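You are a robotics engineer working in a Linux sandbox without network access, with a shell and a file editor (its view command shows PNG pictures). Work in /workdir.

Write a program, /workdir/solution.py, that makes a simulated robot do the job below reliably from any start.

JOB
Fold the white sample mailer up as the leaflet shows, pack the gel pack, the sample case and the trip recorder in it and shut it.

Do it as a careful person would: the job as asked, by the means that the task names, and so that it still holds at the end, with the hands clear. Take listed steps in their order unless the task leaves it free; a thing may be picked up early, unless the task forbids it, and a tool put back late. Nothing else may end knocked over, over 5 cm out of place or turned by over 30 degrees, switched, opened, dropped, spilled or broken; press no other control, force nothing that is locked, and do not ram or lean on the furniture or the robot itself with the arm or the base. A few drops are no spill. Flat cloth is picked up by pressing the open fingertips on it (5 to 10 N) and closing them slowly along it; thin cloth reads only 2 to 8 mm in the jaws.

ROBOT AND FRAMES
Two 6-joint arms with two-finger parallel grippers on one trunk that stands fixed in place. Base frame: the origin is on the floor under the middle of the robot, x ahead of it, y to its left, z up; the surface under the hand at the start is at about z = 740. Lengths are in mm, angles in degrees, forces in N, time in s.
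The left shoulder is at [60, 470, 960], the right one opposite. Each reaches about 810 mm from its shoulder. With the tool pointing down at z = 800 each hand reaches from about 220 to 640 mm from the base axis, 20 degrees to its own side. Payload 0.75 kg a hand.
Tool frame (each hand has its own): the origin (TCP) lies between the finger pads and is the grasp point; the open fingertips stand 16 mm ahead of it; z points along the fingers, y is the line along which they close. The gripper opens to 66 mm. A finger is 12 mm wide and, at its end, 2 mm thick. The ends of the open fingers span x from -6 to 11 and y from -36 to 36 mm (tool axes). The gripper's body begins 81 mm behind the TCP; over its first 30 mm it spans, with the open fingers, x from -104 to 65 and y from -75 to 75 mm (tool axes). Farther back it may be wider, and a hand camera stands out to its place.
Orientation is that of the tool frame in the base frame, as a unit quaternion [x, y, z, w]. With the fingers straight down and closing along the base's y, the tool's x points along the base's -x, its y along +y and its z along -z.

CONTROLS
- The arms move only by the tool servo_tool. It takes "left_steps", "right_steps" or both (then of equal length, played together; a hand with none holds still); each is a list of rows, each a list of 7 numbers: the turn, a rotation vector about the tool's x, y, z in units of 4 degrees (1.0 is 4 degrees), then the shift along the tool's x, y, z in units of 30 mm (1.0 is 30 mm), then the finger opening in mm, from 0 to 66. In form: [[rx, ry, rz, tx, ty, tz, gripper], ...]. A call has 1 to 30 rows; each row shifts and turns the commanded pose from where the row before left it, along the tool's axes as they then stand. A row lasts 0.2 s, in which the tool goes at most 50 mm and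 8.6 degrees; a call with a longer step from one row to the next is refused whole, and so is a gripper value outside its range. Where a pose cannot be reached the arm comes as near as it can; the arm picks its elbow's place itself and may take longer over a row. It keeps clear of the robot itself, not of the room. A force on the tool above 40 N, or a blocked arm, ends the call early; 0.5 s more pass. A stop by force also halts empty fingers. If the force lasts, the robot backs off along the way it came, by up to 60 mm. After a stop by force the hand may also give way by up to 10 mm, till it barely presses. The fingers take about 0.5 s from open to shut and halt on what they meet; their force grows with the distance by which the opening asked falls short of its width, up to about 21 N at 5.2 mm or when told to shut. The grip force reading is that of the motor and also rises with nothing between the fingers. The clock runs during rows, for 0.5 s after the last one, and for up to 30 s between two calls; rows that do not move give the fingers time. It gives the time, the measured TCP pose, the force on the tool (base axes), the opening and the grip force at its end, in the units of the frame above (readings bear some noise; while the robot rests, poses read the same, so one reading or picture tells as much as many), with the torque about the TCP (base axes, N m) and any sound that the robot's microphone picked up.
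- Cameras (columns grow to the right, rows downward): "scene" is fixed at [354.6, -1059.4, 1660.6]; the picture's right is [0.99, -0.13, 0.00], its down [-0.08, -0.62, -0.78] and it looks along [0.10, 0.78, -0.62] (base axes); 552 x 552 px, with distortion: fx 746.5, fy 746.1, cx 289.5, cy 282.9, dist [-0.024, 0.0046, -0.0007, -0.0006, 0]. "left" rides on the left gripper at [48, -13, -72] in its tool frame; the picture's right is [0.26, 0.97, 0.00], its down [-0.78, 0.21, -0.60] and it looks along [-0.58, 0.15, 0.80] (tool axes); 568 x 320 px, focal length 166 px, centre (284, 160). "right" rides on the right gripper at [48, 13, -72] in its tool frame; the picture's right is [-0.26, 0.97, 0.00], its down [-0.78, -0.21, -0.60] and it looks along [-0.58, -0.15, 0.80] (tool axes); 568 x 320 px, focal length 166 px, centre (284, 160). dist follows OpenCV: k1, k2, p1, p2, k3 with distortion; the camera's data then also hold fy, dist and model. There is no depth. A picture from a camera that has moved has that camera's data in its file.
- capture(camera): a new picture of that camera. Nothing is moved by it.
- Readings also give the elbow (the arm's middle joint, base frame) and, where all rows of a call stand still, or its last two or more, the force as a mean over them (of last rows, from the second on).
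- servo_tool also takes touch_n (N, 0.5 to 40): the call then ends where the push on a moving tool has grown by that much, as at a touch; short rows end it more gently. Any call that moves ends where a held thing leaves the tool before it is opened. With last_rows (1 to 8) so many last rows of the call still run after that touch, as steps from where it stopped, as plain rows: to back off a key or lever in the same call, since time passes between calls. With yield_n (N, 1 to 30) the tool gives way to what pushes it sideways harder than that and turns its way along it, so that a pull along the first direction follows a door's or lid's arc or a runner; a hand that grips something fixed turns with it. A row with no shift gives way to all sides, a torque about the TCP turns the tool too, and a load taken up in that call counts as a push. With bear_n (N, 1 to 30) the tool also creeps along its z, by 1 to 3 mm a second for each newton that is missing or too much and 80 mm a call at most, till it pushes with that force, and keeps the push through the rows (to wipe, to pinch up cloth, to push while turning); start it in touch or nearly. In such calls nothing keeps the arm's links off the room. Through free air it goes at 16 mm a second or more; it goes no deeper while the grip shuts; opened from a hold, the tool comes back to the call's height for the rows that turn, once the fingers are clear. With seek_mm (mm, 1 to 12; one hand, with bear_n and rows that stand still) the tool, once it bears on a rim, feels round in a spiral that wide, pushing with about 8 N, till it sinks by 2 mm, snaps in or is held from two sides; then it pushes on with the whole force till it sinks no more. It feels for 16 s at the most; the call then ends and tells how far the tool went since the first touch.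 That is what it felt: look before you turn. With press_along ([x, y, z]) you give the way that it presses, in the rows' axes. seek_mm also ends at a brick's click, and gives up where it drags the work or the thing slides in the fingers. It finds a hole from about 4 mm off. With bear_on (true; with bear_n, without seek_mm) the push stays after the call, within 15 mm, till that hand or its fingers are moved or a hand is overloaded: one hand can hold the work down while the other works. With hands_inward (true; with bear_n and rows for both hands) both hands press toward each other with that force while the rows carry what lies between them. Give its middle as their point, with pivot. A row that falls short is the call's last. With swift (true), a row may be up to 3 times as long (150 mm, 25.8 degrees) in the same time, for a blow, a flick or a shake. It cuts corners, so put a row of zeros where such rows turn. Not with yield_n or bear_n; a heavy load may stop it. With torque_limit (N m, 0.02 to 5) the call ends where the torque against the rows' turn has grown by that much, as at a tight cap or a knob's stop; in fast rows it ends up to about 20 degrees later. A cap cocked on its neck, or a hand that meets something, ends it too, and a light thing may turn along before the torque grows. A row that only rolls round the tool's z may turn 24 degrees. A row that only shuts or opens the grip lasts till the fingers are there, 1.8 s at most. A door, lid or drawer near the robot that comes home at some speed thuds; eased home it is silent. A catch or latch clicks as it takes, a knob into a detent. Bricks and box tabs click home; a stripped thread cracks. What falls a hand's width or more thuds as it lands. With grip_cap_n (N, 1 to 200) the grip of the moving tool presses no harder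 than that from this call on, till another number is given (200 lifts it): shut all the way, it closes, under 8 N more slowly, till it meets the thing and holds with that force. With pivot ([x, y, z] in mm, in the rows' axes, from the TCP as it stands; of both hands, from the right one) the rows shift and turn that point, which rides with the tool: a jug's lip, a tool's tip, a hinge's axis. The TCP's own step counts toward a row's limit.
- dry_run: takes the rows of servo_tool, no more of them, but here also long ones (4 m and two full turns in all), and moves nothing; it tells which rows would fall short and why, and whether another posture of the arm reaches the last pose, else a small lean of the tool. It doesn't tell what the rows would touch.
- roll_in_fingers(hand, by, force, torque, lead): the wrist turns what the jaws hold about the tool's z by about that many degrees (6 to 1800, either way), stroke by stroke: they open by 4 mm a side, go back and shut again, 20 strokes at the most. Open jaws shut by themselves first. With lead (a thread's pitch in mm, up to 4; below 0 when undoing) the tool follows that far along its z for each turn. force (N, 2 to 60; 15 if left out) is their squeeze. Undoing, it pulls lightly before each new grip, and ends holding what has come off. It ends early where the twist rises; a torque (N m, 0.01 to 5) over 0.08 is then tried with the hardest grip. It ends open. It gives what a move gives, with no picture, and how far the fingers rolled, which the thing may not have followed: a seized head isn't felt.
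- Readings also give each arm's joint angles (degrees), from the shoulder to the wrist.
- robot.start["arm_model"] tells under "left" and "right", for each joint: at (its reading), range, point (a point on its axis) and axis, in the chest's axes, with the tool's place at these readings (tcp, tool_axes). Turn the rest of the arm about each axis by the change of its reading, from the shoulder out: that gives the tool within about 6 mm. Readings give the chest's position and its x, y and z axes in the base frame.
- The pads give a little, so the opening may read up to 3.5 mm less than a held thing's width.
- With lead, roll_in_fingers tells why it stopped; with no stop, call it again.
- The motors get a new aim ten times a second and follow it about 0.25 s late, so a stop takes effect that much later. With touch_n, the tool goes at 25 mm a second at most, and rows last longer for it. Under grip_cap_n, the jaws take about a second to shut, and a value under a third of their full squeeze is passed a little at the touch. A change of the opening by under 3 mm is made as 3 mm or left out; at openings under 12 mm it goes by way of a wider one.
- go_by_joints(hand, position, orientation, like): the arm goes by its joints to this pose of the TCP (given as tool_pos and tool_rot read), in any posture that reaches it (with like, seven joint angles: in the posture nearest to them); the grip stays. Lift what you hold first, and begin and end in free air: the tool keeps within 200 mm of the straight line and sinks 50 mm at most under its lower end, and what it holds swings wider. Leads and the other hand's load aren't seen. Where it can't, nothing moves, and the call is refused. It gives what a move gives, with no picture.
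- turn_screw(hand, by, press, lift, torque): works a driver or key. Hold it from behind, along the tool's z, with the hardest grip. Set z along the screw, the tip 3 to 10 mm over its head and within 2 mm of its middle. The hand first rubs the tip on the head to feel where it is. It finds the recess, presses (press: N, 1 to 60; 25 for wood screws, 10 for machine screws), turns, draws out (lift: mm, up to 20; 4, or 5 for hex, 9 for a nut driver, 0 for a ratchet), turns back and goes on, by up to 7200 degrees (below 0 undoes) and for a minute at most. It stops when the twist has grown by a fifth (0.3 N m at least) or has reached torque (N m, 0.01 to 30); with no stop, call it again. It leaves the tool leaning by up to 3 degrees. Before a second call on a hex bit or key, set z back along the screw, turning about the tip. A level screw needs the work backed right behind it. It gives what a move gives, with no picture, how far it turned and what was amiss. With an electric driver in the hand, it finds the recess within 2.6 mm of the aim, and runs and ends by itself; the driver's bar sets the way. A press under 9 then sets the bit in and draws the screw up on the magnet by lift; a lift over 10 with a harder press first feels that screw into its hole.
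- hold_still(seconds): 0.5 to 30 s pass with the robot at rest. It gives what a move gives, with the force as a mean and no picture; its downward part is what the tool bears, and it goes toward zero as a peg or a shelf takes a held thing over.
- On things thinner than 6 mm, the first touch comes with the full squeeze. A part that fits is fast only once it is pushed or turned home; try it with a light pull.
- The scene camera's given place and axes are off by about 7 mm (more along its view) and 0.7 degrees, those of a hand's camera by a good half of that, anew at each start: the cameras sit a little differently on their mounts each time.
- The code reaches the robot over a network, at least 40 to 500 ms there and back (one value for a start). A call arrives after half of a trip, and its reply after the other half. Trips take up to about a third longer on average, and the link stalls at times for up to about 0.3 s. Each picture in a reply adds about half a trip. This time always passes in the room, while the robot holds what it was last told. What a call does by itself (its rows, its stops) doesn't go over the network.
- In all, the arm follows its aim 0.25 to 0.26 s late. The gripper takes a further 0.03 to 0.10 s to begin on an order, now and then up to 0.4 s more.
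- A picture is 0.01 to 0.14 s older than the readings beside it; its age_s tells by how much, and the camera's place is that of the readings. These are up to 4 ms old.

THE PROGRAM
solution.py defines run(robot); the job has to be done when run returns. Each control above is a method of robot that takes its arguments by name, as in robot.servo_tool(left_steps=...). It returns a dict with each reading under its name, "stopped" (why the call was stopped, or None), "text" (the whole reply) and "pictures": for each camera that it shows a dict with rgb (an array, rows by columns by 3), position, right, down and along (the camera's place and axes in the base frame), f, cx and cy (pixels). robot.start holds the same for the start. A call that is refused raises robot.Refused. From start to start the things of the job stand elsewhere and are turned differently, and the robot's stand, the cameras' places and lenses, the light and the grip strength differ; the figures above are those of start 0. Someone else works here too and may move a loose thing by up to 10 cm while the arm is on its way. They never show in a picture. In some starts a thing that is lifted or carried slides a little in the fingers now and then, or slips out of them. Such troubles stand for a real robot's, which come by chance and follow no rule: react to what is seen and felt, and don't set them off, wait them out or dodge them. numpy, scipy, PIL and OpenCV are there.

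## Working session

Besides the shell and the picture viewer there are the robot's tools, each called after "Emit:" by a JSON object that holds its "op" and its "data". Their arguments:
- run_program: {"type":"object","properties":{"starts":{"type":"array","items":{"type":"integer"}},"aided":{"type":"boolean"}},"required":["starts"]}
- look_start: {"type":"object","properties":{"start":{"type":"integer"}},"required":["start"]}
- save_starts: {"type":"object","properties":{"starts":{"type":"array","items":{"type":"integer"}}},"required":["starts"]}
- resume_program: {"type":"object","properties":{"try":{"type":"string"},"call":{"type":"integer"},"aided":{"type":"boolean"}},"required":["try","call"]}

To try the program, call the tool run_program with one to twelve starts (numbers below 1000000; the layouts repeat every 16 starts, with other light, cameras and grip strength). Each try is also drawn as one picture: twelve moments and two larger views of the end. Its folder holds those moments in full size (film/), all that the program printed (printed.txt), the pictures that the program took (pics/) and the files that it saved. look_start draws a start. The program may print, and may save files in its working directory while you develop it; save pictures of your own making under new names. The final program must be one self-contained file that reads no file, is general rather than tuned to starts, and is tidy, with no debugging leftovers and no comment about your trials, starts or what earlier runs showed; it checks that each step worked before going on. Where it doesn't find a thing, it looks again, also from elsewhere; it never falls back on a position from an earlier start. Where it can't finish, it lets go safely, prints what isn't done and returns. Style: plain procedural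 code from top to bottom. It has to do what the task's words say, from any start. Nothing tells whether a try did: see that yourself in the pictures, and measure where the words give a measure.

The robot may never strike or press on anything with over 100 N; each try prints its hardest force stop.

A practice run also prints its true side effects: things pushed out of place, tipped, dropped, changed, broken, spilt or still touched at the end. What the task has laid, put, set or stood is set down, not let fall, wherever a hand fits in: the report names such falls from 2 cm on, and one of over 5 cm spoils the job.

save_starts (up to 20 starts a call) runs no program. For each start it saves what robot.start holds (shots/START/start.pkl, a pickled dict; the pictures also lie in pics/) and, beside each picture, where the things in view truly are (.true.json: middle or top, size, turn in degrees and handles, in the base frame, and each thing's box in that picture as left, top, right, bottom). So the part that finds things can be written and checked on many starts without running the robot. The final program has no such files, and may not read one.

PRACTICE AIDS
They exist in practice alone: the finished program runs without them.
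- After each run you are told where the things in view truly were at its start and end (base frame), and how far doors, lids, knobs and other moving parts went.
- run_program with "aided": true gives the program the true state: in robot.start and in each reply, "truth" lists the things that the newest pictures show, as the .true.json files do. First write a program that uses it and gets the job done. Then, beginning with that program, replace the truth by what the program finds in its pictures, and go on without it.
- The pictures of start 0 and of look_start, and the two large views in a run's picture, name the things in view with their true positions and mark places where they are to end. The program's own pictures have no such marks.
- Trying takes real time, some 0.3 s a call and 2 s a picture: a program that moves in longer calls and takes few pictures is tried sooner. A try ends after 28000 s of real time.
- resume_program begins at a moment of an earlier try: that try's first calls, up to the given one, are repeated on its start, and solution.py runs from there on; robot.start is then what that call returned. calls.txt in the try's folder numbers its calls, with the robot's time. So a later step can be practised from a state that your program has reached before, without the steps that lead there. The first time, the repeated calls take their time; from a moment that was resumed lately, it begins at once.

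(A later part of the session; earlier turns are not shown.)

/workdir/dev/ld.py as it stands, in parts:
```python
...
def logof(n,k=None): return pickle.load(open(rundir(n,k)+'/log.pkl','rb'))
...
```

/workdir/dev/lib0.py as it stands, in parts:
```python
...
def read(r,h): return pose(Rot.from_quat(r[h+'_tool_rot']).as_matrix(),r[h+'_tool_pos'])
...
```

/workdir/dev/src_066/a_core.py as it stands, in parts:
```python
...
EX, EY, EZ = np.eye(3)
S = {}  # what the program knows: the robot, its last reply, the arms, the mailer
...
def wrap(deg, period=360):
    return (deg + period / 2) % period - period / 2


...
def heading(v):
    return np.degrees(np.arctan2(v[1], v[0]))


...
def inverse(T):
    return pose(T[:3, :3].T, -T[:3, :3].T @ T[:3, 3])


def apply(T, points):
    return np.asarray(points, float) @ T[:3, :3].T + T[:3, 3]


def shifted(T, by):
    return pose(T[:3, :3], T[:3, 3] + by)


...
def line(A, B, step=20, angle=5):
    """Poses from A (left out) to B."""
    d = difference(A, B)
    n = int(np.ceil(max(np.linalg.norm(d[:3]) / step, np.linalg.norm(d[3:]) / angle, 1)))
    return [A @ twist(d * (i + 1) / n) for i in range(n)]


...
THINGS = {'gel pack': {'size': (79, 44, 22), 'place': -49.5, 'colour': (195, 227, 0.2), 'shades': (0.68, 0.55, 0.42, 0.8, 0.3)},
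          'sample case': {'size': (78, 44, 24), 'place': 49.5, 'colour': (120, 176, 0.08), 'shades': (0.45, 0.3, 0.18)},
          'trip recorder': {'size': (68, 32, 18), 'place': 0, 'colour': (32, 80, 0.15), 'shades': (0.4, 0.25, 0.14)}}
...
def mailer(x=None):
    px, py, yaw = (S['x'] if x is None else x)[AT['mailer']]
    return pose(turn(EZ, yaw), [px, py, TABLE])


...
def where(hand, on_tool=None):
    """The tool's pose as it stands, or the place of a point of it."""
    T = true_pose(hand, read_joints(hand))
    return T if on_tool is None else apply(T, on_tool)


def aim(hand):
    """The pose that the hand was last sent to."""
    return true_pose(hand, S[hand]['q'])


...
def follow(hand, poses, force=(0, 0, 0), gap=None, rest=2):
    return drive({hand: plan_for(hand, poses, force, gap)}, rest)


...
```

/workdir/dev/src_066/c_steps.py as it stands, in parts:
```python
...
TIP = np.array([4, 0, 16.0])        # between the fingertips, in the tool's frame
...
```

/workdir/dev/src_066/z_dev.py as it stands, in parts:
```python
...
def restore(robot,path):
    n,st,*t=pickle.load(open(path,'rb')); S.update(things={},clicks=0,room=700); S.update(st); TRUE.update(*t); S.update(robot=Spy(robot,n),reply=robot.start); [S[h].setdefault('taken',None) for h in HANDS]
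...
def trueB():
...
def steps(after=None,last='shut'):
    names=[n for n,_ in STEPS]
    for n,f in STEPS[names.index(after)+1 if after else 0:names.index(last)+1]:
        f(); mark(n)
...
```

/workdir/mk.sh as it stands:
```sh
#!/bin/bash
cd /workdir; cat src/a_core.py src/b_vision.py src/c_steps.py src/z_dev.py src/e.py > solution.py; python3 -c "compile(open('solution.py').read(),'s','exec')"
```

```bash
cd /workdir && for k in 7 9 13; do echo == $k; awk '/MARK gel/{f=1} /MARK trip/{f=0} f' runs/066_start$k/dbg.txt | grep -E "in hand|put|spot|survey|picked" | cut -c1-175; done
```

```text
== 7
461 spot right sample case q0.97 (array([ 380.4, -446.1]), 88) ([379.0, -442.0, 752.0], 90.0, 0)
463 survey r err 3.8 -4.7 0.2 beR 82/86 lid 5/2 flap 59/50 sL 85/89 beL 82/86 top 89/92 inner 89/86
465 spot right sample case q1.00 (array([ 380.4, -446.4]), 91) ([379.0, -442.0, 752.0], 90.0, 0)
467 picked 43.2 r w -0.0 -0.0 11.0 | at 2.1 -0.5 10.3 | F 0 -3 0 g32.8 | 420 -43 0 t0 
in hand [-1.   0.  -3.8  0.   0.4  0. ] [0.6, 0.81, 0.78, 0.79] 1
475 put r w 49.5 5.1 14.0 | at 48.6 5.3 14.6 | F -7 -7 3 g32.8 | 420 -43 0 t0 
478 spot right sample case q0.95 (array([475.5, -42.3]), 87) ([471.0, -39.0, 755.0], 269.0, 0)
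481 spot right trip recorder q0.92 (array([ 480.3, -444.6]), 88) ([480.0, -441.0, 749.0], 90.0, 0)
483 survey r err 3.5 -4.3 0.1 beR 82/86 lid 5/2 flap 59/50 sL 85/89 beL 82/86
485 spot right trip recorder q0.99 (array([ 480.6, -446.4]), 89) ([480.0, -441.0, 749.0], 90.0, 0)
487 picked 30.8 r w -0.0 0.0 7.0 | at 1.2 0.4 6.5 | F 0 2 1 g33.4 | 424 -44 0 t0 
in hand [ 1.   0.  -4.6  0.  -0.7  0. ] [0.6, 0.84, 0.85, 0.83] 1
495 put r w 0.0 11.9 10.0 | at 1.3 11.5 10.9 | F 8 11 6 g32.9 | 424 -44 0 t0 
498 spot right trip recorder q1.00 (array([429.5, -37.9]), 91) ([426.0, -36.0, 752.0], -89.0, 0)
== 9
420 spot right sample case q0.98 (array([ 379. , -443.6]), 90) ([378.0, -449.0, 752.0], 90.0, 0)
422 survey r err 1.3 3.8 -0.0 beR 83/86 flap 58/46 lid 2/5 sL 85/89 beL 82/85
424 spot right sample case q0.27 None ([378.0, -449.0, 752.0], 90.0, 0)
426 spot right sample case q1.00 (array([ 379. , -443.2]), 89) ([378.0, -449.0, 752.0], 90.0, 0)
428 survey r err 1.1 3.8 -0.2 beR 83/86 flap 58/46 lid 2/5 sL 85/89 beL 82/85
430 spot right sample case q1.00 (array([ 379.1, -443.6]), 91) ([378.0, -449.0, 752.0], 90.0, 0)
432 picked 43.2 r w -0.0 -0.0 11.0 | at 2.1 0.2 9.9 | F 0 0 0 g24.5 | 420 -49 0 t0 
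in hand [-2.5  0.  -1.4  0.  -0.3 -0. ] [0.6, 0.79, 0.77, 0.78] 1
440 put r w 49.5 3.5 14.0 | at 50.1 3.0 12.7 | F 5 5 1 g24.2 | 420 -49 0 t0 
443 spot right sample case q1.00 (array([471.1, -39.9]), 88) ([472.0, -46.0, 755.0], 269.0, 0)
446 spot right trip recorder q0.29 None ([475.0, -448.0, 749.0], 91.0, 0)
448 spot right trip recorder q0.83 (array([ 477. , -438.6]), 87) ([475.0, -448.0, 749.0], 91.0, 0)
450 survey r err -0.1 4.1 -0.4 beR 83/86 flap 58/46 lid 2/5 sL 85/89 beL 82/85
452 spot right trip recorder q0.92 (array([ 476. , -440.9]), 92) ([475.0, -448.0, 749.0], 91.0, 0)
454 picked 31.0 r w -0.0 0.0 7.0 | at 0.8 -0.3 5.9 | F 0 4 0 g24.5 | 425 -50 1 t0 
in hand [-0.8  0.  -1.7  0.  -2.3 -0. ] [0.6, 0.97, 0.96, 0.97] 1
462 put r w 0.0 10.0 10.0 | at 0.5 8.8 9.2 | F -7 -7 2 g23.6 | 425 -50 1 t0 
465 spot right trip recorder q1.00 (array([424.1, -36.1]), 89) ([425.0, -42.0, 752.0], 269.0, 0)
== 13
434 spot right sample case q1.00 (array([ 577.9, -441.6]), 89) ([577.0, -442.0, 752.0], 90.0, 0)
436 survey r err -1.2 -0.4 0.0 beR 83/86 flap 56/47 beL 82/86
438 spot right sample case q1.00 (array([ 575.8, -442.9]), 90) ([577.0, -442.0, 752.0], 90.0, 0)
440 picked 43.2 r w -0.0 0.0 11.0 | at 2.8 -0.1 8.6 | F 0 -3 0 g23.0 | 421 -46 -1 t0 
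in hand [-1.9  0.   1.6 -0.   0.2  0. ] [0.6, 0.78, 0.78, 0.77] 1
448 put r w 49.5 4.2 14.0 | at 48.5 2.3 10.2 | F -3 -3 0 g22.9 | 421 -46 -1 t0 
451 spot right sample case q1.00 (array([473.2, -43. ]), 89) ([473.0, -44.0, 755.0], 269.0, 0)
454 spot right trip recorder q0.94 (array([ 480.4, -444.6]), 88) ([482.0, -446.0, 749.0], -89.0, 0)
456 survey r err -1.7 0.1 -0.2 beR 83/86 flap 56/47 beL 82/86
458 spot right trip recorder q0.98 (array([ 479.4, -445.9]), 90) ([482.0, -446.0, 749.0], -89.0, 0)
460 picked 31.0 r w -0.0 0.0 7.0 | at 2.8 0.0 6.3 | F 0 2 0 g22.3 | 425 -46 0 t0 
in hand [-1.3  0.  -2.9  0.   2.  -0. ] [0.6, 0.84, 0.82, 0.82] 1
468 put r w 0.0 10.0 10.0 | at 0.9 9.4 8.7 | F -2 -3 1 g23.1 | 425 -47 0 t0 
471 spot right trip recorder q1.00 (array([425.7, -35.8]), 89) ([426.0, -36.0, 752.0], 90.0, 0)
```

```bash
cd /workdir && cat > dev/t31.py <<'E'
exec(open('dev/ld.py').read())
for k in (7,9,13,19,11):
    print('==',k); last=None
    for l in logof(66,k):
        T={t['name']:t for t in l['truth'] or []}
        if l['n']<380 or l['B'] is None: continue
        row={}
        for n in THINGS:
            if n in T:
                p=apply(inverse(l['B']),T[n]['centre'])
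                if abs(p[0])<95 and abs(p[1])<60: row[n[:4]]=(round(p[0]),round(p[1]),round(wrap(T[n]['yaw']-heading(l['B'][:3,0]),180)))
        if row and row!=last: print(l['n'],l['tag'][:28],row)
        last=row or last
        if 'set_straight' in l['tag'] and row: break
E
python3 dev/t31.py
```

```text
== 7
452 grip_as_seen<pack<attempt {'gel ': (-45, 10, 1)}
457 pack<attempt<run {'gel ': (-44, 11, 2)}
465 pick<pack<attempt {'gel ': (-44, 12, 2)}
473 grip_as_seen<pack<attempt {'gel ': (-44, 11, 2), 'samp': (49, 5, -1)}
478 pack<attempt<run {'gel ': (-46, 12, 2), 'samp': (48, 5, -1)}
493 grip_as_seen<pack<attempt {'gel ': (-46, 12, 2), 'samp': (48, 5, -1), 'trip': (2, 6, 1)}
498 pack<attempt<run {'gel ': (-46, 12, 2), 'samp': (65, 7, 2), 'trip': (3, 8, 1)}
== 9
411 grip_as_seen<pack<attempt {'gel ': (-48, 10, 0)}
416 pack<attempt<run {'gel ': (-48, 11, 1)}
422 survey<survey<pack {'gel ': (-47, 11, 1)}
424 pick<pack<attempt {'gel ': (-48, 11, 1)}
428 survey<survey<pack {'gel ': (-47, 11, 1)}
430 pick<pack<attempt {'gel ': (-48, 11, 1)}
438 grip_as_seen<pack<attempt {'gel ': (-48, 11, 1), 'samp': (52, 6, -1)}
443 pack<attempt<run {'gel ': (-50, 13, 0), 'samp': (48, 4, -2)}
448 look_at<find_thing<pack {'gel ': (-50, 13, 0), 'samp': (47, 4, -2)}
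450 survey<survey<pack {'gel ': (-50, 13, 0), 'samp': (48, 4, -2)}
460 grip_as_seen<pack<attempt {'gel ': (-50, 13, 0), 'samp': (48, 4, -2), 'trip': (2, 7, -2)}
465 pack<attempt<run {'gel ': (-50, 13, -1), 'samp': (63, 5, 2), 'trip': (1, 8, -2)}
== 13
425 grip_as_seen<pack<attempt {'gel ': (-47, 7, 1)}
430 pack<attempt<run {'gel ': (-48, 8, 1)}
446 grip_as_seen<pack<attempt {'gel ': (-48, 8, 1), 'samp': (50, 6, 0)}
451 pack<attempt<run {'gel ': (-51, 9, 0), 'samp': (47, 3, -1)}
466 grip_as_seen<pack<attempt {'gel ': (-51, 9, 0), 'samp': (47, 3, -1), 'trip': (2, 10, 0)}
471 pack<attempt<run {'gel ': (-51, 9, 0), 'samp': (64, 1, -6), 'trip': (0, 11, 0)}
== 19
424 grip_as_seen<pack<attempt {'gel ': (-50, 7, 1)}
429 pack<attempt<run {'gel ': (-47, 12, 1)}
435 survey<survey<pack {'gel ': (-48, 12, 1)}
437 pick<pack<attempt {'gel ': (-47, 12, 1)}
445 grip_as_seen<pack<attempt {'gel ': (-47, 12, 1), 'samp': (51, 4, 0)}
450 pack<attempt<run {'gel ': (-48, 12, 1), 'samp': (50, 4, 0)}
465 grip_as_seen<pack<attempt {'gel ': (-48, 12, 1), 'samp': (50, 4, 0), 'trip': (0, 6, 1)}
470 pack<attempt<run {'gel ': (-50, 12, 0), 'samp': (57, 4, -2), 'trip': (1, 8, 1)}
== 11
419 grip_as_seen<pack<attempt {'gel ': (-46, 7, 0)}
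424 pack<attempt<run {'gel ': (-46, 9, 0)}
440 grip_as_seen<pack<attempt {'gel ': (-46, 8, 0), 'samp': (50, 6, 0)}
445 pack<attempt<run {'gel ': (-47, 9, 1), 'samp': (51, 6, -1)}
460 grip_as_seen<pack<attempt {'gel ': (-47, 9, 1), 'samp': (51, 6, -1), 'trip': (1, 11, 1)}
465 pack<attempt<run {'gel ': (-49, 9, 1), 'samp': (54, 6, 0), 'trip': (2, 9, 2)}
```

```bash
cd /workdir && cat > src/e.py <<'E'
def tr(tag):
    B=trueB(); h='right'
    print(tag,'gap %.1f'%S['reply'][h+'_finger_gap'],apply(inverse(mailer()),where(h,TIP)),*['%s %s t%d'%(n[:4],apply(inverse(B),TRUE[n]['centre']).round().astype(int),TRUE[n]['tilt']) for n in THINGS])
def put(hand, name, T):
    print('axes',(mailer()[:3,:3].T@T[:3,:3]).T.round(2).tolist())
    for z in (30,20,14,8,4,0):
        follow(hand,[shifted(T,z*EZ)]); tr(z)
    follow(hand, [T], -2 * EZ); tr('put')
    follow(hand, [T], gap=THINGS[name]['size'][1] + 5,rest=0); tr('open')
    follow(hand, [T]*2); tr('open')
    for d in (5,15,30,50,70):
        follow(hand, [shifted(T, -d * T[:3, 2])]); tr(d)
def main(robot):
    restore(robot,'/workdir/runs/066_start7/mark_sample.pkl'); steps('sample','trip')
E
./mk.sh
```

```text
(no output)
```

Emit:
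{"op": "resume_program", "data": {"try": "066_start7", "call": 479, "aided": true}}

```text
start 7: the program ran to its end; ended at 1419 s after 30 calls; force stops 1, the hardest at 40 N; side effects: none; picture: runs/067_start7/film.png
truly, at the start (base frame, mm): white sample mailer middle [462.0, -33.0, 741.0], turned 80.0 degrees; gel pack middle [458.0, 300.0, 751.0], turned -63.0 degrees; white sample mailer inside top [461.0, -32.0, 743.0], turned 80.0 degrees; sample case middle [432.0, -278.0, 752.0], turned -121.0 degrees; trip recorder middle [518.0, -373.0, 749.0], turned -42.0 degrees; white sample mailer right lid wing middle [328.0, 94.0, 741.0], turned to 0.0 degrees (shut 90.0, open 0.0); white sample mailer right back ear middle [405.0, 92.0, 741.0], turned to 0.0 degrees (shut 90.0, open 0.0); white sample mailer lid middle [313.0, -7.0, 741.0], turned to -0.0 degrees (shut 90.0, open 0.0); white sample mailer back wall middle [385.0, -19.0, 741.0], turned to -0.0 degrees (shut 90.0, open 0.0); white sample mailer lid flap middle [246.0, 5.0, 741.0], turned to -0.0 degrees (shut 90.0, open 0.0); white sample mailer right side middle [482.0, 79.0, 741.0], turned to 0.0 degrees (shut 90.0, open 0.0); white sample mailer left front ear middle [522.0, -158.0, 741.0], turned to -0.0 degrees (shut 90.0, open 0.0); white sample mailer left side middle [443.0, -144.0, 741.0], turned to 0.0 degrees (shut 90.0, open 0.0); white sample mailer left lid wing middle [294.0, -108.0, 741.0], turned to 0.0 degrees (shut 90.0, open 0.0); white sample mailer left back ear middle [367.0, -131.0, 741.0], turned to 0.0 degrees (shut 90.0, open 0.0); white sample mailer right front ear middle [561.0, 65.0, 741.0], turned to -0.0 degrees (shut 90.0, open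 0.0)
truly, at the end (base frame, mm): white sample mailer middle [424.0, -44.0, 741.0], turned 0.0 degrees; gel pack middle [376.0, -33.0, 754.0], turned -179.0 degrees; white sample mailer inside top [424.0, -42.0, 743.0], turned 0.0 degrees; sample case middle [488.0, -37.0, 755.0], turned -178.0 degrees; trip recorder middle [426.0, -36.0, 752.0], turned 180.0 degrees; white sample mailer wall top middle [424.0, -98.0, 784.0], turned to 92.0 degrees (shut 90.0, open 0.0); white sample mailer inner wall middle [424.0, -94.0, 763.0], turned to 87.0 degrees (shut 90.0, open 0.0); white sample mailer front wall middle [424.0, -101.0, 763.0], turned to 89.3 degrees (shut 90.0, open 0.0); white sample mailer back wall middle [423.0, 27.0, 757.0], turned to 46.7 degrees (shut 90.0, open 0.0); white sample mailer right back ear middle [491.0, 11.0, 763.0], turned to 86.1 degrees (shut 90.0, open 0.0); white sample mailer right front ear middle [489.0, -97.0, 763.0], turned to 89.5 degrees (shut 90.0, open 0.0); white sample mailer left back ear middle [356.0, 10.0, 763.0], turned to 86.0 degrees (shut 90.0, open 0.0); white sample mailer right side middle [516.0, -43.0, 763.0], turned to 89.3 degrees (shut 90.0, open 0.0); white sample mailer left side middle [332.0, -45.0, 763.0], turned to 89.6 degrees (shut 90.0, open 0.0); white sample mailer lid middle [423.0, 76.0, 812.0], turned to 2.5 degrees (shut 90.0, open 0.0); white sample mailer right lid wing middle [509.0, 66.0, 824.0], turned to 95.4 degrees (shut 90.0, open 0.0)
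truly, parts that move: white sample mailer right lid wing turns from 90 (shut) to 0 (open) degrees: 0 at the start, -0.3 to 162.1 on the way, 95.4 at the end; white sample mailer right back ear turns from 90 (shut) to 0 (open) degrees: 0 at the start, -33.1 to 146 on the way, 86.1 at the end; white sample mailer lid turns from 90 (shut) to 0 (open) degrees: -0 at the start, -0.2 to 11.6 on the way, 2.5 at the end; white sample mailer back wall turns from 90 (shut) to 0 (open) degrees: -0 at the start, -1.2 to 90.5 on the way, 46.7 at the end; white sample mailer lid flap turns from 90 (shut) to 0 (open) degrees: -0 at the start, -0 to 95.7 on the way, 50.2 at the end; white sample mailer right side turns from 90 (shut) to 0 (open) degrees: 0 at the start, 0 to 147.8 on the way, 89.3 at the end; white sample mailer left front ear turns from 90 (shut) to 0 (open) degrees: -0 at the start, -30.4 to 146.5 on the way, 89.5 at the end; white sample mailer left side turns from 90 (shut) to 0 (open) degrees: 0 at the start, -0.1 to 147.2 on the way, 89.6 at the end
axes [[0.0, 1.0, 0.03], [1.0, -0.0, 0.0], [-0.0, 0.03, -1.0]]
30 gap 30.8 [ 1.1 10.8 38.9] gel  [-46  12  14] t0 samp [48  5 15] t0 trip [ 3  7 40] t2
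20 gap 30.8 [-0.3 10.  28.3] gel  [-46  12  14] t0 samp [48  5 15] t0 trip [ 2  6 29] t1
14 gap 30.8 [ 0.2  9.2 21.8] gel  [-46  12  14] t0 samp [48  5 15] t0 trip [ 2  6 23] t1
8 gap 30.8 [-0.2  9.1 15. ] gel  [-46  12  14] t0 samp [48  5 15] t0 trip [ 2  6 16] t1
4 gap 30.8 [ 0.6 10.8 11.7] gel  [-46  12  14] t0 samp [48  5 15] t0 trip [ 3  7 13] t1
0 gap 30.8 [ 1.4 11.5 11.9] gel  [-46  12  14] t0 samp [49  5 15] t0 trip [ 3  8 13] t1
put gap 30.8 [ 1.2 11.4 11.4] gel  [-46  12  14] t0 samp [49  5 15] t0 trip [ 3  8 12] t1
open gap 36.8 [ 2.1 12.9 12.6] gel  [-46  12  14] t0 samp [65  7 15] t0 trip [ 3  8 12] t0
open gap 36.8 [ 1.5 12.5 11.5] gel  [-46  12  14] t0 samp [65  7 15] t0 trip [ 3  8 12] t0
5 gap 36.8 [-0.5  9.2 10.1] gel  [-47  12  14] t0 samp [65  7 15] t0 trip [ 3  8 12] t0
15 gap 36.8 [-0.7  9.  17.5] gel  [-47  12  14] t0 samp [65  7 15] t0 trip [ 3  8 12] t0
30 gap 36.8 [-0.5  8.8 31.9] gel  [-47  12  14] t0 samp [65  7 15] t0 trip [ 3  8 12] t0
50 gap 36.8 [-0.6  8.1 50.7] gel  [-47  12  14] t0 samp [65  7 15] t0 trip [ 3  8 12] t0
70 gap 36.8 [-0.8  8.1 71.7] gel  [-47  12  14] t0 samp [65  7 15] t0 trip [ 3  8 12] t0
trip:509
```

```bash
cd /workdir && grep -h "in hand" runs/066_start*/dbg.txt | awk -F'[][]' '{print $2}' | awk '{d=sqrt($1*$1+$3*$3); if (d>5 || $5>3 || $5<-3) print}' ; cat > src/e.py <<'E'
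def tr(tag):
    B=trueB(); h='right'
    print(tag,'gap %.1f g%.1f'%(S['reply'][h+'_finger_gap'],S['reply'][h+'_grip_force']),apply(inverse(mailer()),where(h,TIP)),*['%s %s t%d'%(n[:4],apply(inverse(B),TRUE[n]['centre']).round().astype(int),TRUE[n]['tilt']) for n in THINGS])
def put(hand, name, T):
    w=THINGS[name]['size'][1]
    follow(hand, line(aim(hand), shifted(T, 8 * EZ), 14) + [shifted(T, z * EZ) for z in (4, 1, 0)])
    follow(hand, [T], -2 * EZ); tr('put')
    for g in (-4,-1,2.2):
        follow(hand, [T]*2, gap=w+g,rest=0); tr('open')
    follow(hand, [shifted(T, -d * T[:3, 2]) for d in (5, 15, 30, 50, 70)]); tr('up')
def main(robot):
    restore(robot,'/workdir/runs/066_start7/mark_sample.pkl'); steps('sample','trip')
E
./mk.sh
```

```text
 0.8 -0.  -5.  -0.  -0.5 -0. 
 1.1 -0.  -6.3 -0.   0.9 -0. 
 5.4  0.  -4.3  0.  -0.6 -0. 
 1.2  0.   3.1 -0.  -9.1  0. 
 2.   0.  -5.5  0.  -1.1  0. 
-2.1  0.  -6.  -0.  -0.9 -0. 
 4.2  0.  -8.   0.   2.1 -0. 
 1.  -0.  -4.9 -0.  -3.   0. 
  0.4   0.  -10.    0.   -0.6   0. 
 6.2 -0.  -4.7 -0.  -0.7  0. 
-1.5 -0.  -5.1  0.  -2.5  0. 
 1.2  0.  -5.1  0.  -1.3 -0. 
 3.3 -0.  -2.3 -0.  -3.1 -0. 
 0.3  0.  -9.8  0.  -2.4  0. 
 0.9  0.  -3.   0.  -4.7  0. 
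 3.  -0.  -4.4  0.   2.6 -0. 
 3.3  0.  -3.8 -0.  -2.4 -0. 
 2.   0.  -4.9 -0.   0.6  0. 
 1.2  0.  -2.9 -0.   3.1 -0. 
 3.4  0.  -5.2 -0.  -1.1  0. 
-1.3  0.  -5.6 -0.   1.4  0. 
 1.   0.  -6.7  0.  -0.6 -0. 
 -0.9   0.  -12.5  -0.    4.8   0. 
 0.3  0.  -6.2  0.   0.4 -0. 
 1.2  0.  -4.8 -0.  -3.6 -0. 
-2.9  0.  -6.3 -0.  -4.6 -0. 
 2.4  0.  -4.5 -0.  -1.2 -0. 
```

Emit:
{"op": "resume_program", "data": {"try": "066_start7", "call": 479, "aided": true}}

```text
start 7: the program ran to its end; ended at 1407 s after 21 calls; force stops 0; side effects: none; picture: runs/068_start7/film.png
truly, at the start (base frame, mm): white sample mailer middle [462.0, -33.0, 741.0], turned 80.0 degrees; gel pack middle [458.0, 300.0, 751.0], turned -63.0 degrees; white sample mailer inside top [461.0, -32.0, 743.0], turned 80.0 degrees; sample case middle [432.0, -278.0, 752.0], turned -121.0 degrees; trip recorder middle [518.0, -373.0, 749.0], turned -42.0 degrees; white sample mailer right lid wing middle [328.0, 94.0, 741.0], turned to 0.0 degrees (shut 90.0, open 0.0); white sample mailer right back ear middle [405.0, 92.0, 741.0], turned to 0.0 degrees (shut 90.0, open 0.0); white sample mailer lid middle [313.0, -7.0, 741.0], turned to -0.0 degrees (shut 90.0, open 0.0); white sample mailer back wall middle [385.0, -19.0, 741.0], turned to -0.0 degrees (shut 90.0, open 0.0); white sample mailer lid flap middle [246.0, 5.0, 741.0], turned to -0.0 degrees (shut 90.0, open 0.0); white sample mailer right side middle [482.0, 79.0, 741.0], turned to 0.0 degrees (shut 90.0, open 0.0); white sample mailer left front ear middle [522.0, -158.0, 741.0], turned to -0.0 degrees (shut 90.0, open 0.0); white sample mailer left side middle [443.0, -144.0, 741.0], turned to 0.0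 degrees (shut 90.0, open 0.0); white sample mailer left lid wing middle [294.0, -108.0, 741.0], turned to 0.0 degrees (shut 90.0, open 0.0); white sample mailer left back ear middle [367.0, -131.0, 741.0], turned to 0.0 degrees (shut 90.0, open 0.0); white sample mailer right front ear middle [561.0, 65.0, 741.0], turned to -0.0 degrees (shut 90.0, open 0.0)
truly, at the end (base frame, mm): white sample mailer middle [424.0, -44.0, 741.0], turned 0.0 degrees; gel pack middle [377.0, -33.0, 754.0], turned -178.0 degrees; white sample mailer inside top [424.0, -42.0, 743.0], turned 0.0 degrees; sample case middle [487.0, -38.0, 755.0], turned 179.0 degrees; trip recorder middle [425.0, -35.0, 752.0], turned -2.0 degrees; white sample mailer wall top middle [424.0, -98.0, 784.0], turned to 92.0 degrees (shut 90.0, open 0.0); white sample mailer inner wall middle [424.0, -94.0, 763.0], turned to 87.0 degrees (shut 90.0, open 0.0); white sample mailer front wall middle [424.0, -101.0, 763.0], turned to 89.3 degrees (shut 90.0, open 0.0); white sample mailer back wall middle [423.0, 27.0, 757.0], turned to 46.7 degrees (shut 90.0, open 0.0); white sample mailer right back ear middle [491.0, 11.0, 763.0], turned to 86.1 degrees (shut 90.0, open 0.0); white sample mailer left back ear middle [356.0, 10.0, 763.0], turned to 86.0 degrees (shut 90.0, open 0.0); white sample mailer right side middle [516.0, -43.0, 763.0], turned to 89.3 degrees (shut 90.0, open 0.0); white sample mailer left side middle [332.0, -45.0, 763.0], turned to 89.6 degrees (shut 90.0, open 0.0); white sample mailer lid middle [423.0, 76.0, 812.0], turned to 2.5 degrees (shut 90.0, open 0.0); white sample mailer right lid wing middle [509.0, 66.0, 824.0], turned to 95.4 degrees (shut 90.0, open 0.0); white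 sample mailer left lid wing middle [337.0, 65.0, 824.0], turned to 94.1 degrees (shut 90.0, open 0.0)
truly, parts that move: white sample mailer right lid wing turns from 90 (shut) to 0 (open) degrees: 0 at the start, 0 to 95.5 on the way, 95.4 at the end; white sample mailer right back ear turns from 90 (shut) to 0 (open) degrees: 0 at the start, 0 to 86.1 on the way, 86.1 at the end; white sample mailer lid turns from 90 (shut) to 0 (open) degrees: -0 at the start, -0 to 2.5 on the way, 2.5 at the end; white sample mailer back wall turns from 90 (shut) to 0 (open) degrees: -0 at the start, -0 to 46.7 on the way, 46.7 at the end; white sample mailer lid flap turns from 90 (shut) to 0 (open) degrees: -0 at the start, -0 to 50.2 on the way, 50.2 at the end; white sample mailer right side turns from 90 (shut) to 0 (open) degrees: 0 at the start, 0 to 89.3 on the way, 89.3 at the end; white sample mailer left front ear turns from 90 (shut) to 0 (open) degrees: -0 at the start, -0 to -0 on the way, -0 at the end; white sample mailer left side turns from 90 (shut) to 0 (open) degrees: 0 at the start, 0 to 89.6 on the way, 89.6 at the end
put gap 30.8 g32.7 [ 1.1 13.3 11.5] gel  [-46  12  14] t0 samp [49  5 15] t0 trip [ 3  8 12] t0
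open gap 31.1 g20.3 [ 1.8 14.1 11.7] gel  [-46  12  14] t0 samp [49  5 15] t0 trip [ 4  9 12] t0
open gap 31.1 g31.5 [ 2.2 15.1 11.2] gel  [-46  12  14] t0 samp [64  6 15] t0 trip [ 4 10 12] t0
open gap 33.8 g0.1 [ 2.2 15.1 11.2] gel  [-46  12  14] t0 samp [64  6 15] t0 trip [ 4 10 12] t0
up gap 33.8 g0.0 [ 0.3 12.  70.8] gel  [-46  12  14] t0 samp [64  6 15] t0 trip [ 2  9 12] t0
trip:500
```

```bash
cd /workdir; ls; wc -l src/*.py; cat src/e.py
```

```text
dev
final.sh
mk.sh
pics
runs
shots
solution.py
src
start0
v
  417 src/a_core.py
  457 src/b_vision.py
 1016 src/c_steps.py
   12 src/e.py
   98 src/z_dev.py
 2000 total
def tr(tag):
    B=trueB(); h='right'
    print(tag,'gap %.1f g%.1f'%(S['reply'][h+'_finger_gap'],S['reply'][h+'_grip_force']),apply(inverse(mailer()),where(h,TIP)),*['%s %s t%d'%(n[:4],apply(inverse(B),TRUE[n]['centre']).round().astype(int),TRUE[n]['tilt']) for n in THINGS])
def put(hand, name, T):
    w=THINGS[name]['size'][1]
    follow(hand, line(aim(hand), shifted(T, 8 * EZ), 14) + [shifted(T, z * EZ) for z in (4, 1, 0)])
    follow(hand, [T], -2 * EZ); tr('put')
    for g in (-4,-1,2.2):
        follow(hand, [T]*2, gap=w+g,rest=0); tr('open')
    follow(hand, [shifted(T, -d * T[:3, 2]) for d in (5, 15, 30, 50, 70)]); tr('up')
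def main(robot):
    restore(robot,'/workdir/runs/066_start7/mark_sample.pkl'); steps('sample','trip')
```

```bash
cd /workdir; cat src/a_core.py
```

```text
"""Folds the sample mailer, packs it and shuts it.

Lengths are in mm, angles in degrees, forces in N. Poses are 4 x 4 matrices.
The mailer's frame has its origin under the middle of the floor, X along the
front wall and Y toward the lid.
"""
import re

import cv2
import numpy as np
from scipy.optimize import least_squares
from scipy.spatial.transform import Rotation

HANDS = ('left', 'right')
SIDE = {'left': 1, 'right': -1}
OTHER = {'left': 'right', 'right': 'left'}
TABLE = 740.0
EX, EY, EZ = np.eye(3)

S = {}  # what the program knows: the robot, its last reply, the arms, the mailer


class Trouble(Exception):
    """A step can't be finished."""


# ---------------------------------------------------------------- geometry

def sin(deg):
    return np.sin(np.radians(deg))


def cos(deg):
    return np.cos(np.radians(deg))


def wrap(deg, period=360):
    return (deg + period / 2) % period - period / 2


def unit(v):
    return np.array(v, float) / np.linalg.norm(v)


def heading(v):
    return np.degrees(np.arctan2(v[1], v[0]))


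def level(deg):
    return np.array([cos(deg), sin(deg), 0.0])


def turn(axis, deg):
    x, y, z = axis
    k = np.array([[0, -z, y], [z, 0, -x], [-y, x, 0]]) / np.linalg.norm(axis)
    return np.eye(3) + sin(deg) * k + (1 - cos(deg)) * k @ k


def turn_vector(R):
    return np.degrees(Rotation.from_matrix(R).as_rotvec())


def pose(R, p):
    T = np.eye(4)
    T[:3, :3], T[:3, 3] = R, p
    return T


def inverse(T):
    return pose(T[:3, :3].T, -T[:3, :3].T @ T[:3, 3])


def apply(T, points):
    return np.asarray(points, float) @ T[:3, :3].T + T[:3, 3]


def shifted(T, by):
    return pose(T[:3, :3], T[:3, 3] + by)


def twist(x, centre=(0, 0, 0)):
    """A shift x[:3] and a turn x[3:] about centre."""
    R = Rotation.from_rotvec(np.radians(x[3:6])).as_matrix()
    return pose(R, x[:3] + centre - R @ centre)


def difference(A, B):
    """The twist that leads from A to B, in A's axes."""
    D = inverse(A) @ B
    return np.r_[D[:3, 3], turn_vector(D[:3, :3])]


def axes(along, closing):
    """Tool axes with the fingers along one direction, closing along another."""
    z = unit(along)
    y = unit(closing - z * (z @ closing))
    return np.column_stack([np.cross(y, z), y, z])


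def placed(R, point, on_tool):
    """The tool pose that puts the tool's point on_tool at point."""
    return pose(R, np.asarray(point, float) - R @ np.asarray(on_tool, float))


def line(A, B, step=20, angle=5):
    """Poses from A (left out) to B."""
    d = difference(A, B)
    n = int(np.ceil(max(np.linalg.norm(d[:3]) / step, np.linalg.norm(d[3:]) / angle, 1)))
    return [A @ twist(d * (i + 1) / n) for i in range(n)]


# ---------------------------------------------------------------- the mailer's blank

def mirrored(points):
    return [(-x, y) for x, y in reversed(points)]


def both_halves(points):
    return points + mirrored(points)


def blank():
    """For each panel: its parent, a point and the axis of its crease, and its outline."""
    panels = {
        'floor': (None, (0, 0), (1, 0), both_halves([(91.5, -56.6), (91.5, 56.6)])),
        'front wall': ('floor', (0, -56.6), (-1, 0), both_halves([(92, -99.6), (92, -56.6)])),
        'wall top': ('front wall', (0, -99.6), (-1, 0), both_halves([(88.4, -106.6), (88.4, -99.6)])),
        'inner wall': ('wall top', (0, -106.6), (-1, 0), both_halves(
            [(32.5, -146), (35, -149), (66, -149), (68.5, -146), (86, -146), (88.4, -106.6)])),
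        'back wall': ('floor', (0, 56.6), (1, 0), both_halves([(92, 56.6), (92, 99.7)])),
        'lid': ('back wall', (0, 99.7), (1, 0), both_halves([(87, 99.7), (87, 202.7)])),
        'flap': ('lid', (0, 202.7), (1, 0), both_halves([(81.8, 202.7), (71.3, 236.6)]))}
    for s, name, flip in ((1, 'right ', list), (-1, 'left ', mirrored)):
        panels[name + 'side'] = ('floor', (91.5 * s, 0), (0, -s), flip(
            [(91.5, -53.3), (134.6, -53.3), (134.6, 53.3), (91.5, 53.3)]))
        panels[name + 'front ear'] = (name + 'side', (0, -53.3), (-1, 0), flip(
            [(94.5, -53.3), (94.5, -108.4), (123, -108.4), (132.3, -89), (132.5, -53.3)]))
        panels[name + 'back ear'] = (name + 'side', (0, 53.3), (1, 0), flip(
            [(94.5, 53.3), (132.5, 53.3), (132.4, 83), (122.5, 102.5), (94.5, 102.5)]))
        panels[name + 'wing'] = ('lid', (87 * s, 0), (0, -s), flip(
            [(87, 105.3), (95, 107), (101, 111.3), (112.5, 125), (122.2, 143), (122.2, 181), (87, 195.2)]))
    return panels


PANELS = blank()
CREASES = list(PANELS)[1:]
SLOT = [(31.8, -52), (31.8, -47.5), (68.7, -47.5), (68.7, -52)]
CARD = 3.0

# In the order of packing: length, width and height; the place across the mailer's floor;
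# the range of hue and the least brightness of its colour; how saturated that may look.
THINGS = {'gel pack': {'size': (79, 44, 22), 'place': -49.5, 'colour': (195, 227, 0.2), 'shades': (0.68, 0.55, 0.42, 0.8, 0.3)},
          'sample case': {'size': (78, 44, 24), 'place': 49.5, 'colour': (120, 176, 0.08), 'shades': (0.45, 0.3, 0.18)},
          'trip recorder': {'size': (68, 32, 18), 'place': 0, 'colour': (32, 80, 0.15), 'shades': (0.4, 0.25, 0.14)}}


# ---------------------------------------------------------------- what has to be estimated

def unknowns():
    """Where each unknown lies in the estimate, and how far off it may be at first."""
    parts = {'mailer': [300, 300, 180], 'scene': [6, 6, 14, 0.6, 0.6, 0.6]}
    for hand in HANDS:
        parts[hand, 'joints'] = [1.2, 0.8, 0.8, 2.5, 2.5, 2.5]
        parts[hand, 'stand'] = [6, 4, 3, 0.4, 0.4, 0.1]
        parts[hand, 'camera'] = [4, 4, 8, 0.3, 0.3, 0.3]
        parts[hand, 'rest'] = [0.7, 0.7, 0.7, 0.15, 0.15, 0.15]
    parts.update({name: [0.1] for name in CREASES})
    ends = np.cumsum([len(v) for v in parts.values()])
    at = {key: np.arange(end - len(v), end) for (key, v), end in zip(parts.items(), ends)}
    return at, np.concatenate(list(parts.values()))


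AT, SPREAD = unknowns()


def believe(key, value, spread):
    """Drops what was known of an unknown and takes a new guess for it."""
    at = AT[key]
    S['x'][at] = value
    S['P'][at, :] = S['P'][:, at] = 0
    S['P'][at, at] = np.square(spread)


def mailer(x=None):
    px, py, yaw = (S['x'] if x is None else x)[AT['mailer']]
    return pose(turn(EZ, yaw), [px, py, TABLE])


def angle_of(panel):
    return S['x'][AT[panel][0]]


def panel_poses(x):
    """What carries each panel from the flat blank to where it stands, in the mailer's frame."""
    poses = {'floor': np.eye(4)}
    for name in CREASES:
        parent, point, axis, _ = PANELS[name]
        R, p = turn([*axis, 0], x[AT[name][0]]), np.array([*point, CARD / 2])
        poses[name] = poses[parent] @ pose(R, p - R @ p)
    return poses


def given_pose(picture):
    R = np.column_stack([picture['right'], picture['down'], picture['along']])
    return pose(Rotation.from_matrix(R).as_matrix(), picture['position'])


# ---------------------------------------------------------------- arms

JOINTS = [0, 1, 3, 4, 5, 6]
LOWEST = np.array([-170, -100, 8, -165, 10, -170])
HIGHEST = np.array([170, 68, 170, 165, 122, 170])
FRICTION = np.array([0.14, 0.68, 0.43, 0.2, 0.22, 0.1])     # degrees of lag
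STIFFNESS = np.array([1350, 4600, 6000, 700, 1850, 400])    # N mm per degree
DROOP = np.array([0, -0.15, 0, 0, 0, 0])
CHEST = np.array([0, 0, 960.0])


def forward(hand, q):
    """The tool's pose by the arm's model, and its change per degree of each joint."""
    model = S[hand]['model']
    R, t, columns = np.eye(3), CHEST, []
    for angle, k in zip(q, JOINTS):
        axis, point = unit(model['axis'][k]), np.array(model['point'][k])
        columns.append((R @ axis, R @ point + t))
        Q = turn(axis, angle - model['at'][k])
        t, R = t + R @ (point - Q @ point), R @ Q
    T = pose(R @ S[hand]['tool axes'], R @ model['tcp'] + t)
    a, p = np.array(columns).transpose(1, 0, 2)
    return T, np.vstack([np.radians(np.cross(a, T[:3, 3] - p).T), a.T])


def shoulder(hand):
    return CHEST + S[hand]['model']['point'][1]


def backward(hand, T, q):
    """Joint angles near q for a pose by the model, and how far they miss it."""
    q, weight = np.array(q, float), np.array([1, 1, 1, 3.5, 3.5, 3.5])
    for _ in range(30):
        C, J = forward(hand, q)
        miss = weight * np.r_[T[:3, 3] - C[:3, 3], turn_vector(T[:3, :3] @ C[:3, :3].T)]
        if np.linalg.norm(miss) < 0.02:
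            break
        J = J * weight[:, None]
        step = np.linalg.solve(J.T @ J + 1e-3 * np.eye(6), J.T @ miss)
        q += step * min(1, 25 / np.abs(step).max())
    return q, np.linalg.norm(miss)


def true_pose(hand, q, x=None):
    """Where the tool truly is at these joint readings, by the estimate x."""
    x = S['x'] if x is None else x
    return (twist(x[AT[hand, 'stand']], shoulder(hand)) @ forward(hand, q + x[AT[hand, 'joints']])[0]
            @ twist(x[AT[hand, 'rest']]))


def joints_for(hand, T, near):
    """The joint readings at which the tool truly is at T, or None."""
    stand, offsets, rest = (S['x'][AT[hand, part]] for part in ('stand', 'joints', 'rest'))
    q, miss = backward(hand, inverse(twist(stand, shoulder(hand))) @ T @ inverse(twist(rest)), near + offsets)
    q = q - offsets
    return q if miss < 0.5 and np.all(q > LOWEST) and np.all(q < HIGHEST) else None


def posture_for(hand, T):
    """Joint readings for T with the elbow up and the wrist bent down, or None."""
    wrist = T[:3, 3] - 200 * T[:3, 2] - shoulder(hand)
    if np.linalg.norm(wrist) > 604:
        return None
    for roll in (0, 120, -120):
        seed = np.array([-SIDE[hand] * heading(wrist), 20, 80, 0, 70, roll])
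        q = joints_for(hand, T, seed)
        if q is not None:
            return q
    return None


def read_pose(hand):
    reply = S['reply']
    return pose(Rotation.from_quat(reply[hand + '_tool_rot']).as_matrix(), reply[hand + '_tool_pos'])


def read_joints(hand):
    return backward(hand, read_pose(hand), np.array(S['reply'][hand + '_joint angles'])[JOINTS])[0]


def where(hand, on_tool=None):
    """The tool's pose as it stands, or the place of a point of it."""
    T = true_pose(hand, read_joints(hand))
    return T if on_tool is None else apply(T, on_tool)


def aim(hand):
    """The pose that the hand was last sent to."""
    return true_pose(hand, S[hand]['q'])


def begin(robot):
    S.update(robot=robot, reply=robot.start, things={}, room=600, clicks=0, hold=0, x=np.zeros(len(SPREAD)), P=np.diag(SPREAD ** 2))
    for hand in HANDS:
        model = robot.start['arm_model'][hand]
        S[hand] = {'model': model, 'gap': 66.0, 'force': np.zeros(3), 'trips': 0, 'taken': None,
                   'tool axes': Rotation.from_matrix(np.array(model['tool_axes']).T).as_matrix()}
        S[hand].update(command=read_pose(hand), q=read_joints(hand),
                       mount=inverse(read_pose(hand)) @ given_pose(robot.start['pictures'][hand]))


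def listen(reply):
    """Counts the clicks of the mailer's tabs."""
    S['clicks'] += str(reply.get('heard')).count('click')
    return reply


def give(hand, q, force):
    """How far the joints give when the fingertips press with that force."""
    return np.degrees(forward(hand, q)[1][:3].T @ force) / STIFFNESS


def drive(plans, rest=2, lead=1):
    """Plays, for each hand, a list of (joint readings, force to press with, finger gap).

    The joints are soft, so each command leads by what friction and that force
    take. Returns False if the robot stopped the move.
    """
    commands = {}
    count = max(len(plan) for plan in plans.values()) + rest
    for hand, plan in plans.items():
        arm, sense, commands[hand] = S[hand], np.zeros(6), []
        for i in range(count):
            q, force, gap = plan[min(i, len(plan) - 1)]
            push, before = give(hand, q, force), give(hand, arm['q'], arm['force'])
            sense = np.clip(sense + (q + push - arm['q'] - before) / 0.08, -1, 1) * (i < count - 1 or rest == 0)
            commands[hand].append((forward(hand, q + lead * FRICTION * sense + DROOP + push)[0], gap))
            arm.update(q=q, force=force, gap=gap)
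    return play(commands)


def play(commands):
    """Sends the hands through their lists of (commanded pose, finger gap)."""
    rows, source = {hand: [] for hand in commands}, []
    for i, aims in enumerate(zip(*commands.values())):
        parts = max(len(line(S[hand]['command'], T, 48, 8.4)) for hand, (T, _) in zip(commands, aims))
        source += [i] * parts
        for hand, (T, gap) in zip(commands, aims):
            for left in range(parts, 0, -1):
                d = difference(S[hand]['command'], T) / left
                rows[hand].append([*map(float, np.r_[d[3:] / 4, d[:3] / 30]), float(gap)])
                S[hand]['command'] = S[hand]['command'] @ twist(d)
    for i in range(0, len(source), 30):
        S['reply'] = listen(S['robot'].servo_tool(**{hand + '_steps': r[i:i + 30] for hand, r in rows.items()}))
        if S['reply']['stopped']:
            for hand in HANDS:
                S[hand].update(command=read_pose(hand), trips=0)
            slip = re.search(r'row (\d+).*left the tool', S['reply']['stopped'])
            if slip:
                done = source[min(i + int(slip[1]), len(source)) - 1]
                return play({hand: aims[done + 1:] or aims[-1:] for hand, aims in commands.items()})
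            for hand in HANDS:
                S[hand].update(q=read_joints(hand), force=np.zeros(3))
            return False
    return True


def take_bearings(hand):
    """At rest in free air, corrects the tally of the commands by where the arm has got to."""
    arm = S[hand]
    arm['trips'] += 1
    miss = difference(forward(hand, arm['q'])[0], read_pose(hand))
    if np.linalg.norm(miss[:3]) > 8: dbg('   miss', hand, miss)  #D
    arm['command'] = arm['command'] @ twist(miss * max(1 / arm['trips'], 0.4, 1 - 6 / np.linalg.norm(miss[:3])))


def plan_for(hand, poses, force=(0, 0, 0), gap=None):
    """A plan through the poses; force and gap are one value or one for each pose."""
    forces = np.broadcast_to(np.array(force, float), (len(poses), 3))
    gaps = np.broadcast_to(S[hand]['gap'] if gap is None else gap, len(poses))
    q, plan = S[hand]['q'], []
    for T, f, g in zip(poses, forces, gaps):
        q = joints_for(hand, T, q)
        if q is None:
            raise Trouble(f'the {hand} hand does not reach {T[:3, 3].round()}')
        plan.append((q, f, g))
    return plan


def follow(hand, poses, force=(0, 0, 0), gap=None, rest=2):
    return drive({hand: plan_for(hand, poses, force, gap)}, rest)


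def move(hand, T, force=(0, 0, 0), gap=None, step=20, rest=2):
    return follow(hand, line(aim(hand), T, step), force, gap, rest)


def travel(goals, gaps=None):
    """Swings one hand or both through free air, joint by joint, to their goal poses."""
    plans = {}
    for hand, T in goals.items():
        q0, q1 = S[hand]['q'], posture_for(hand, T)
        if q1 is None:
            raise Trouble(f'the {hand} hand does not reach {T[:3, 3].round()}')
        gap = (gaps or {}).get(hand, S[hand]['gap'])
        marks = [true_pose(hand, q) for q in np.linspace(q0, q1, 6)]
        size = np.sum([np.abs(np.linalg.norm(difference(A, B).reshape(2, 3), axis=1))
                       for A, B in zip(marks, marks[1:])], axis=0)
        n = int(max(size[0] / 30, size[1] / 5.5)) + 2
        plans[hand] = []
        for share in (1 - cos(np.linspace(0, 180, n + 1)[1:])) / 2:
            q = q0 + (q1 - q0) * share
            C = true_pose(hand, q)
            sag = marks[0][2, 3] + (T[2, 3] - marks[0][2, 3]) * share - C[2, 3]
            raised = joints_for(hand, shifted(C, sag * EZ), q) if sag > 1 else None
            plans[hand].append((q if raised is None else raised, np.zeros(3), gap))
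    if not drive(plans):
        raise Trouble('an arm met something on its way')
    for hand in goals:
        take_bearings(hand)
```

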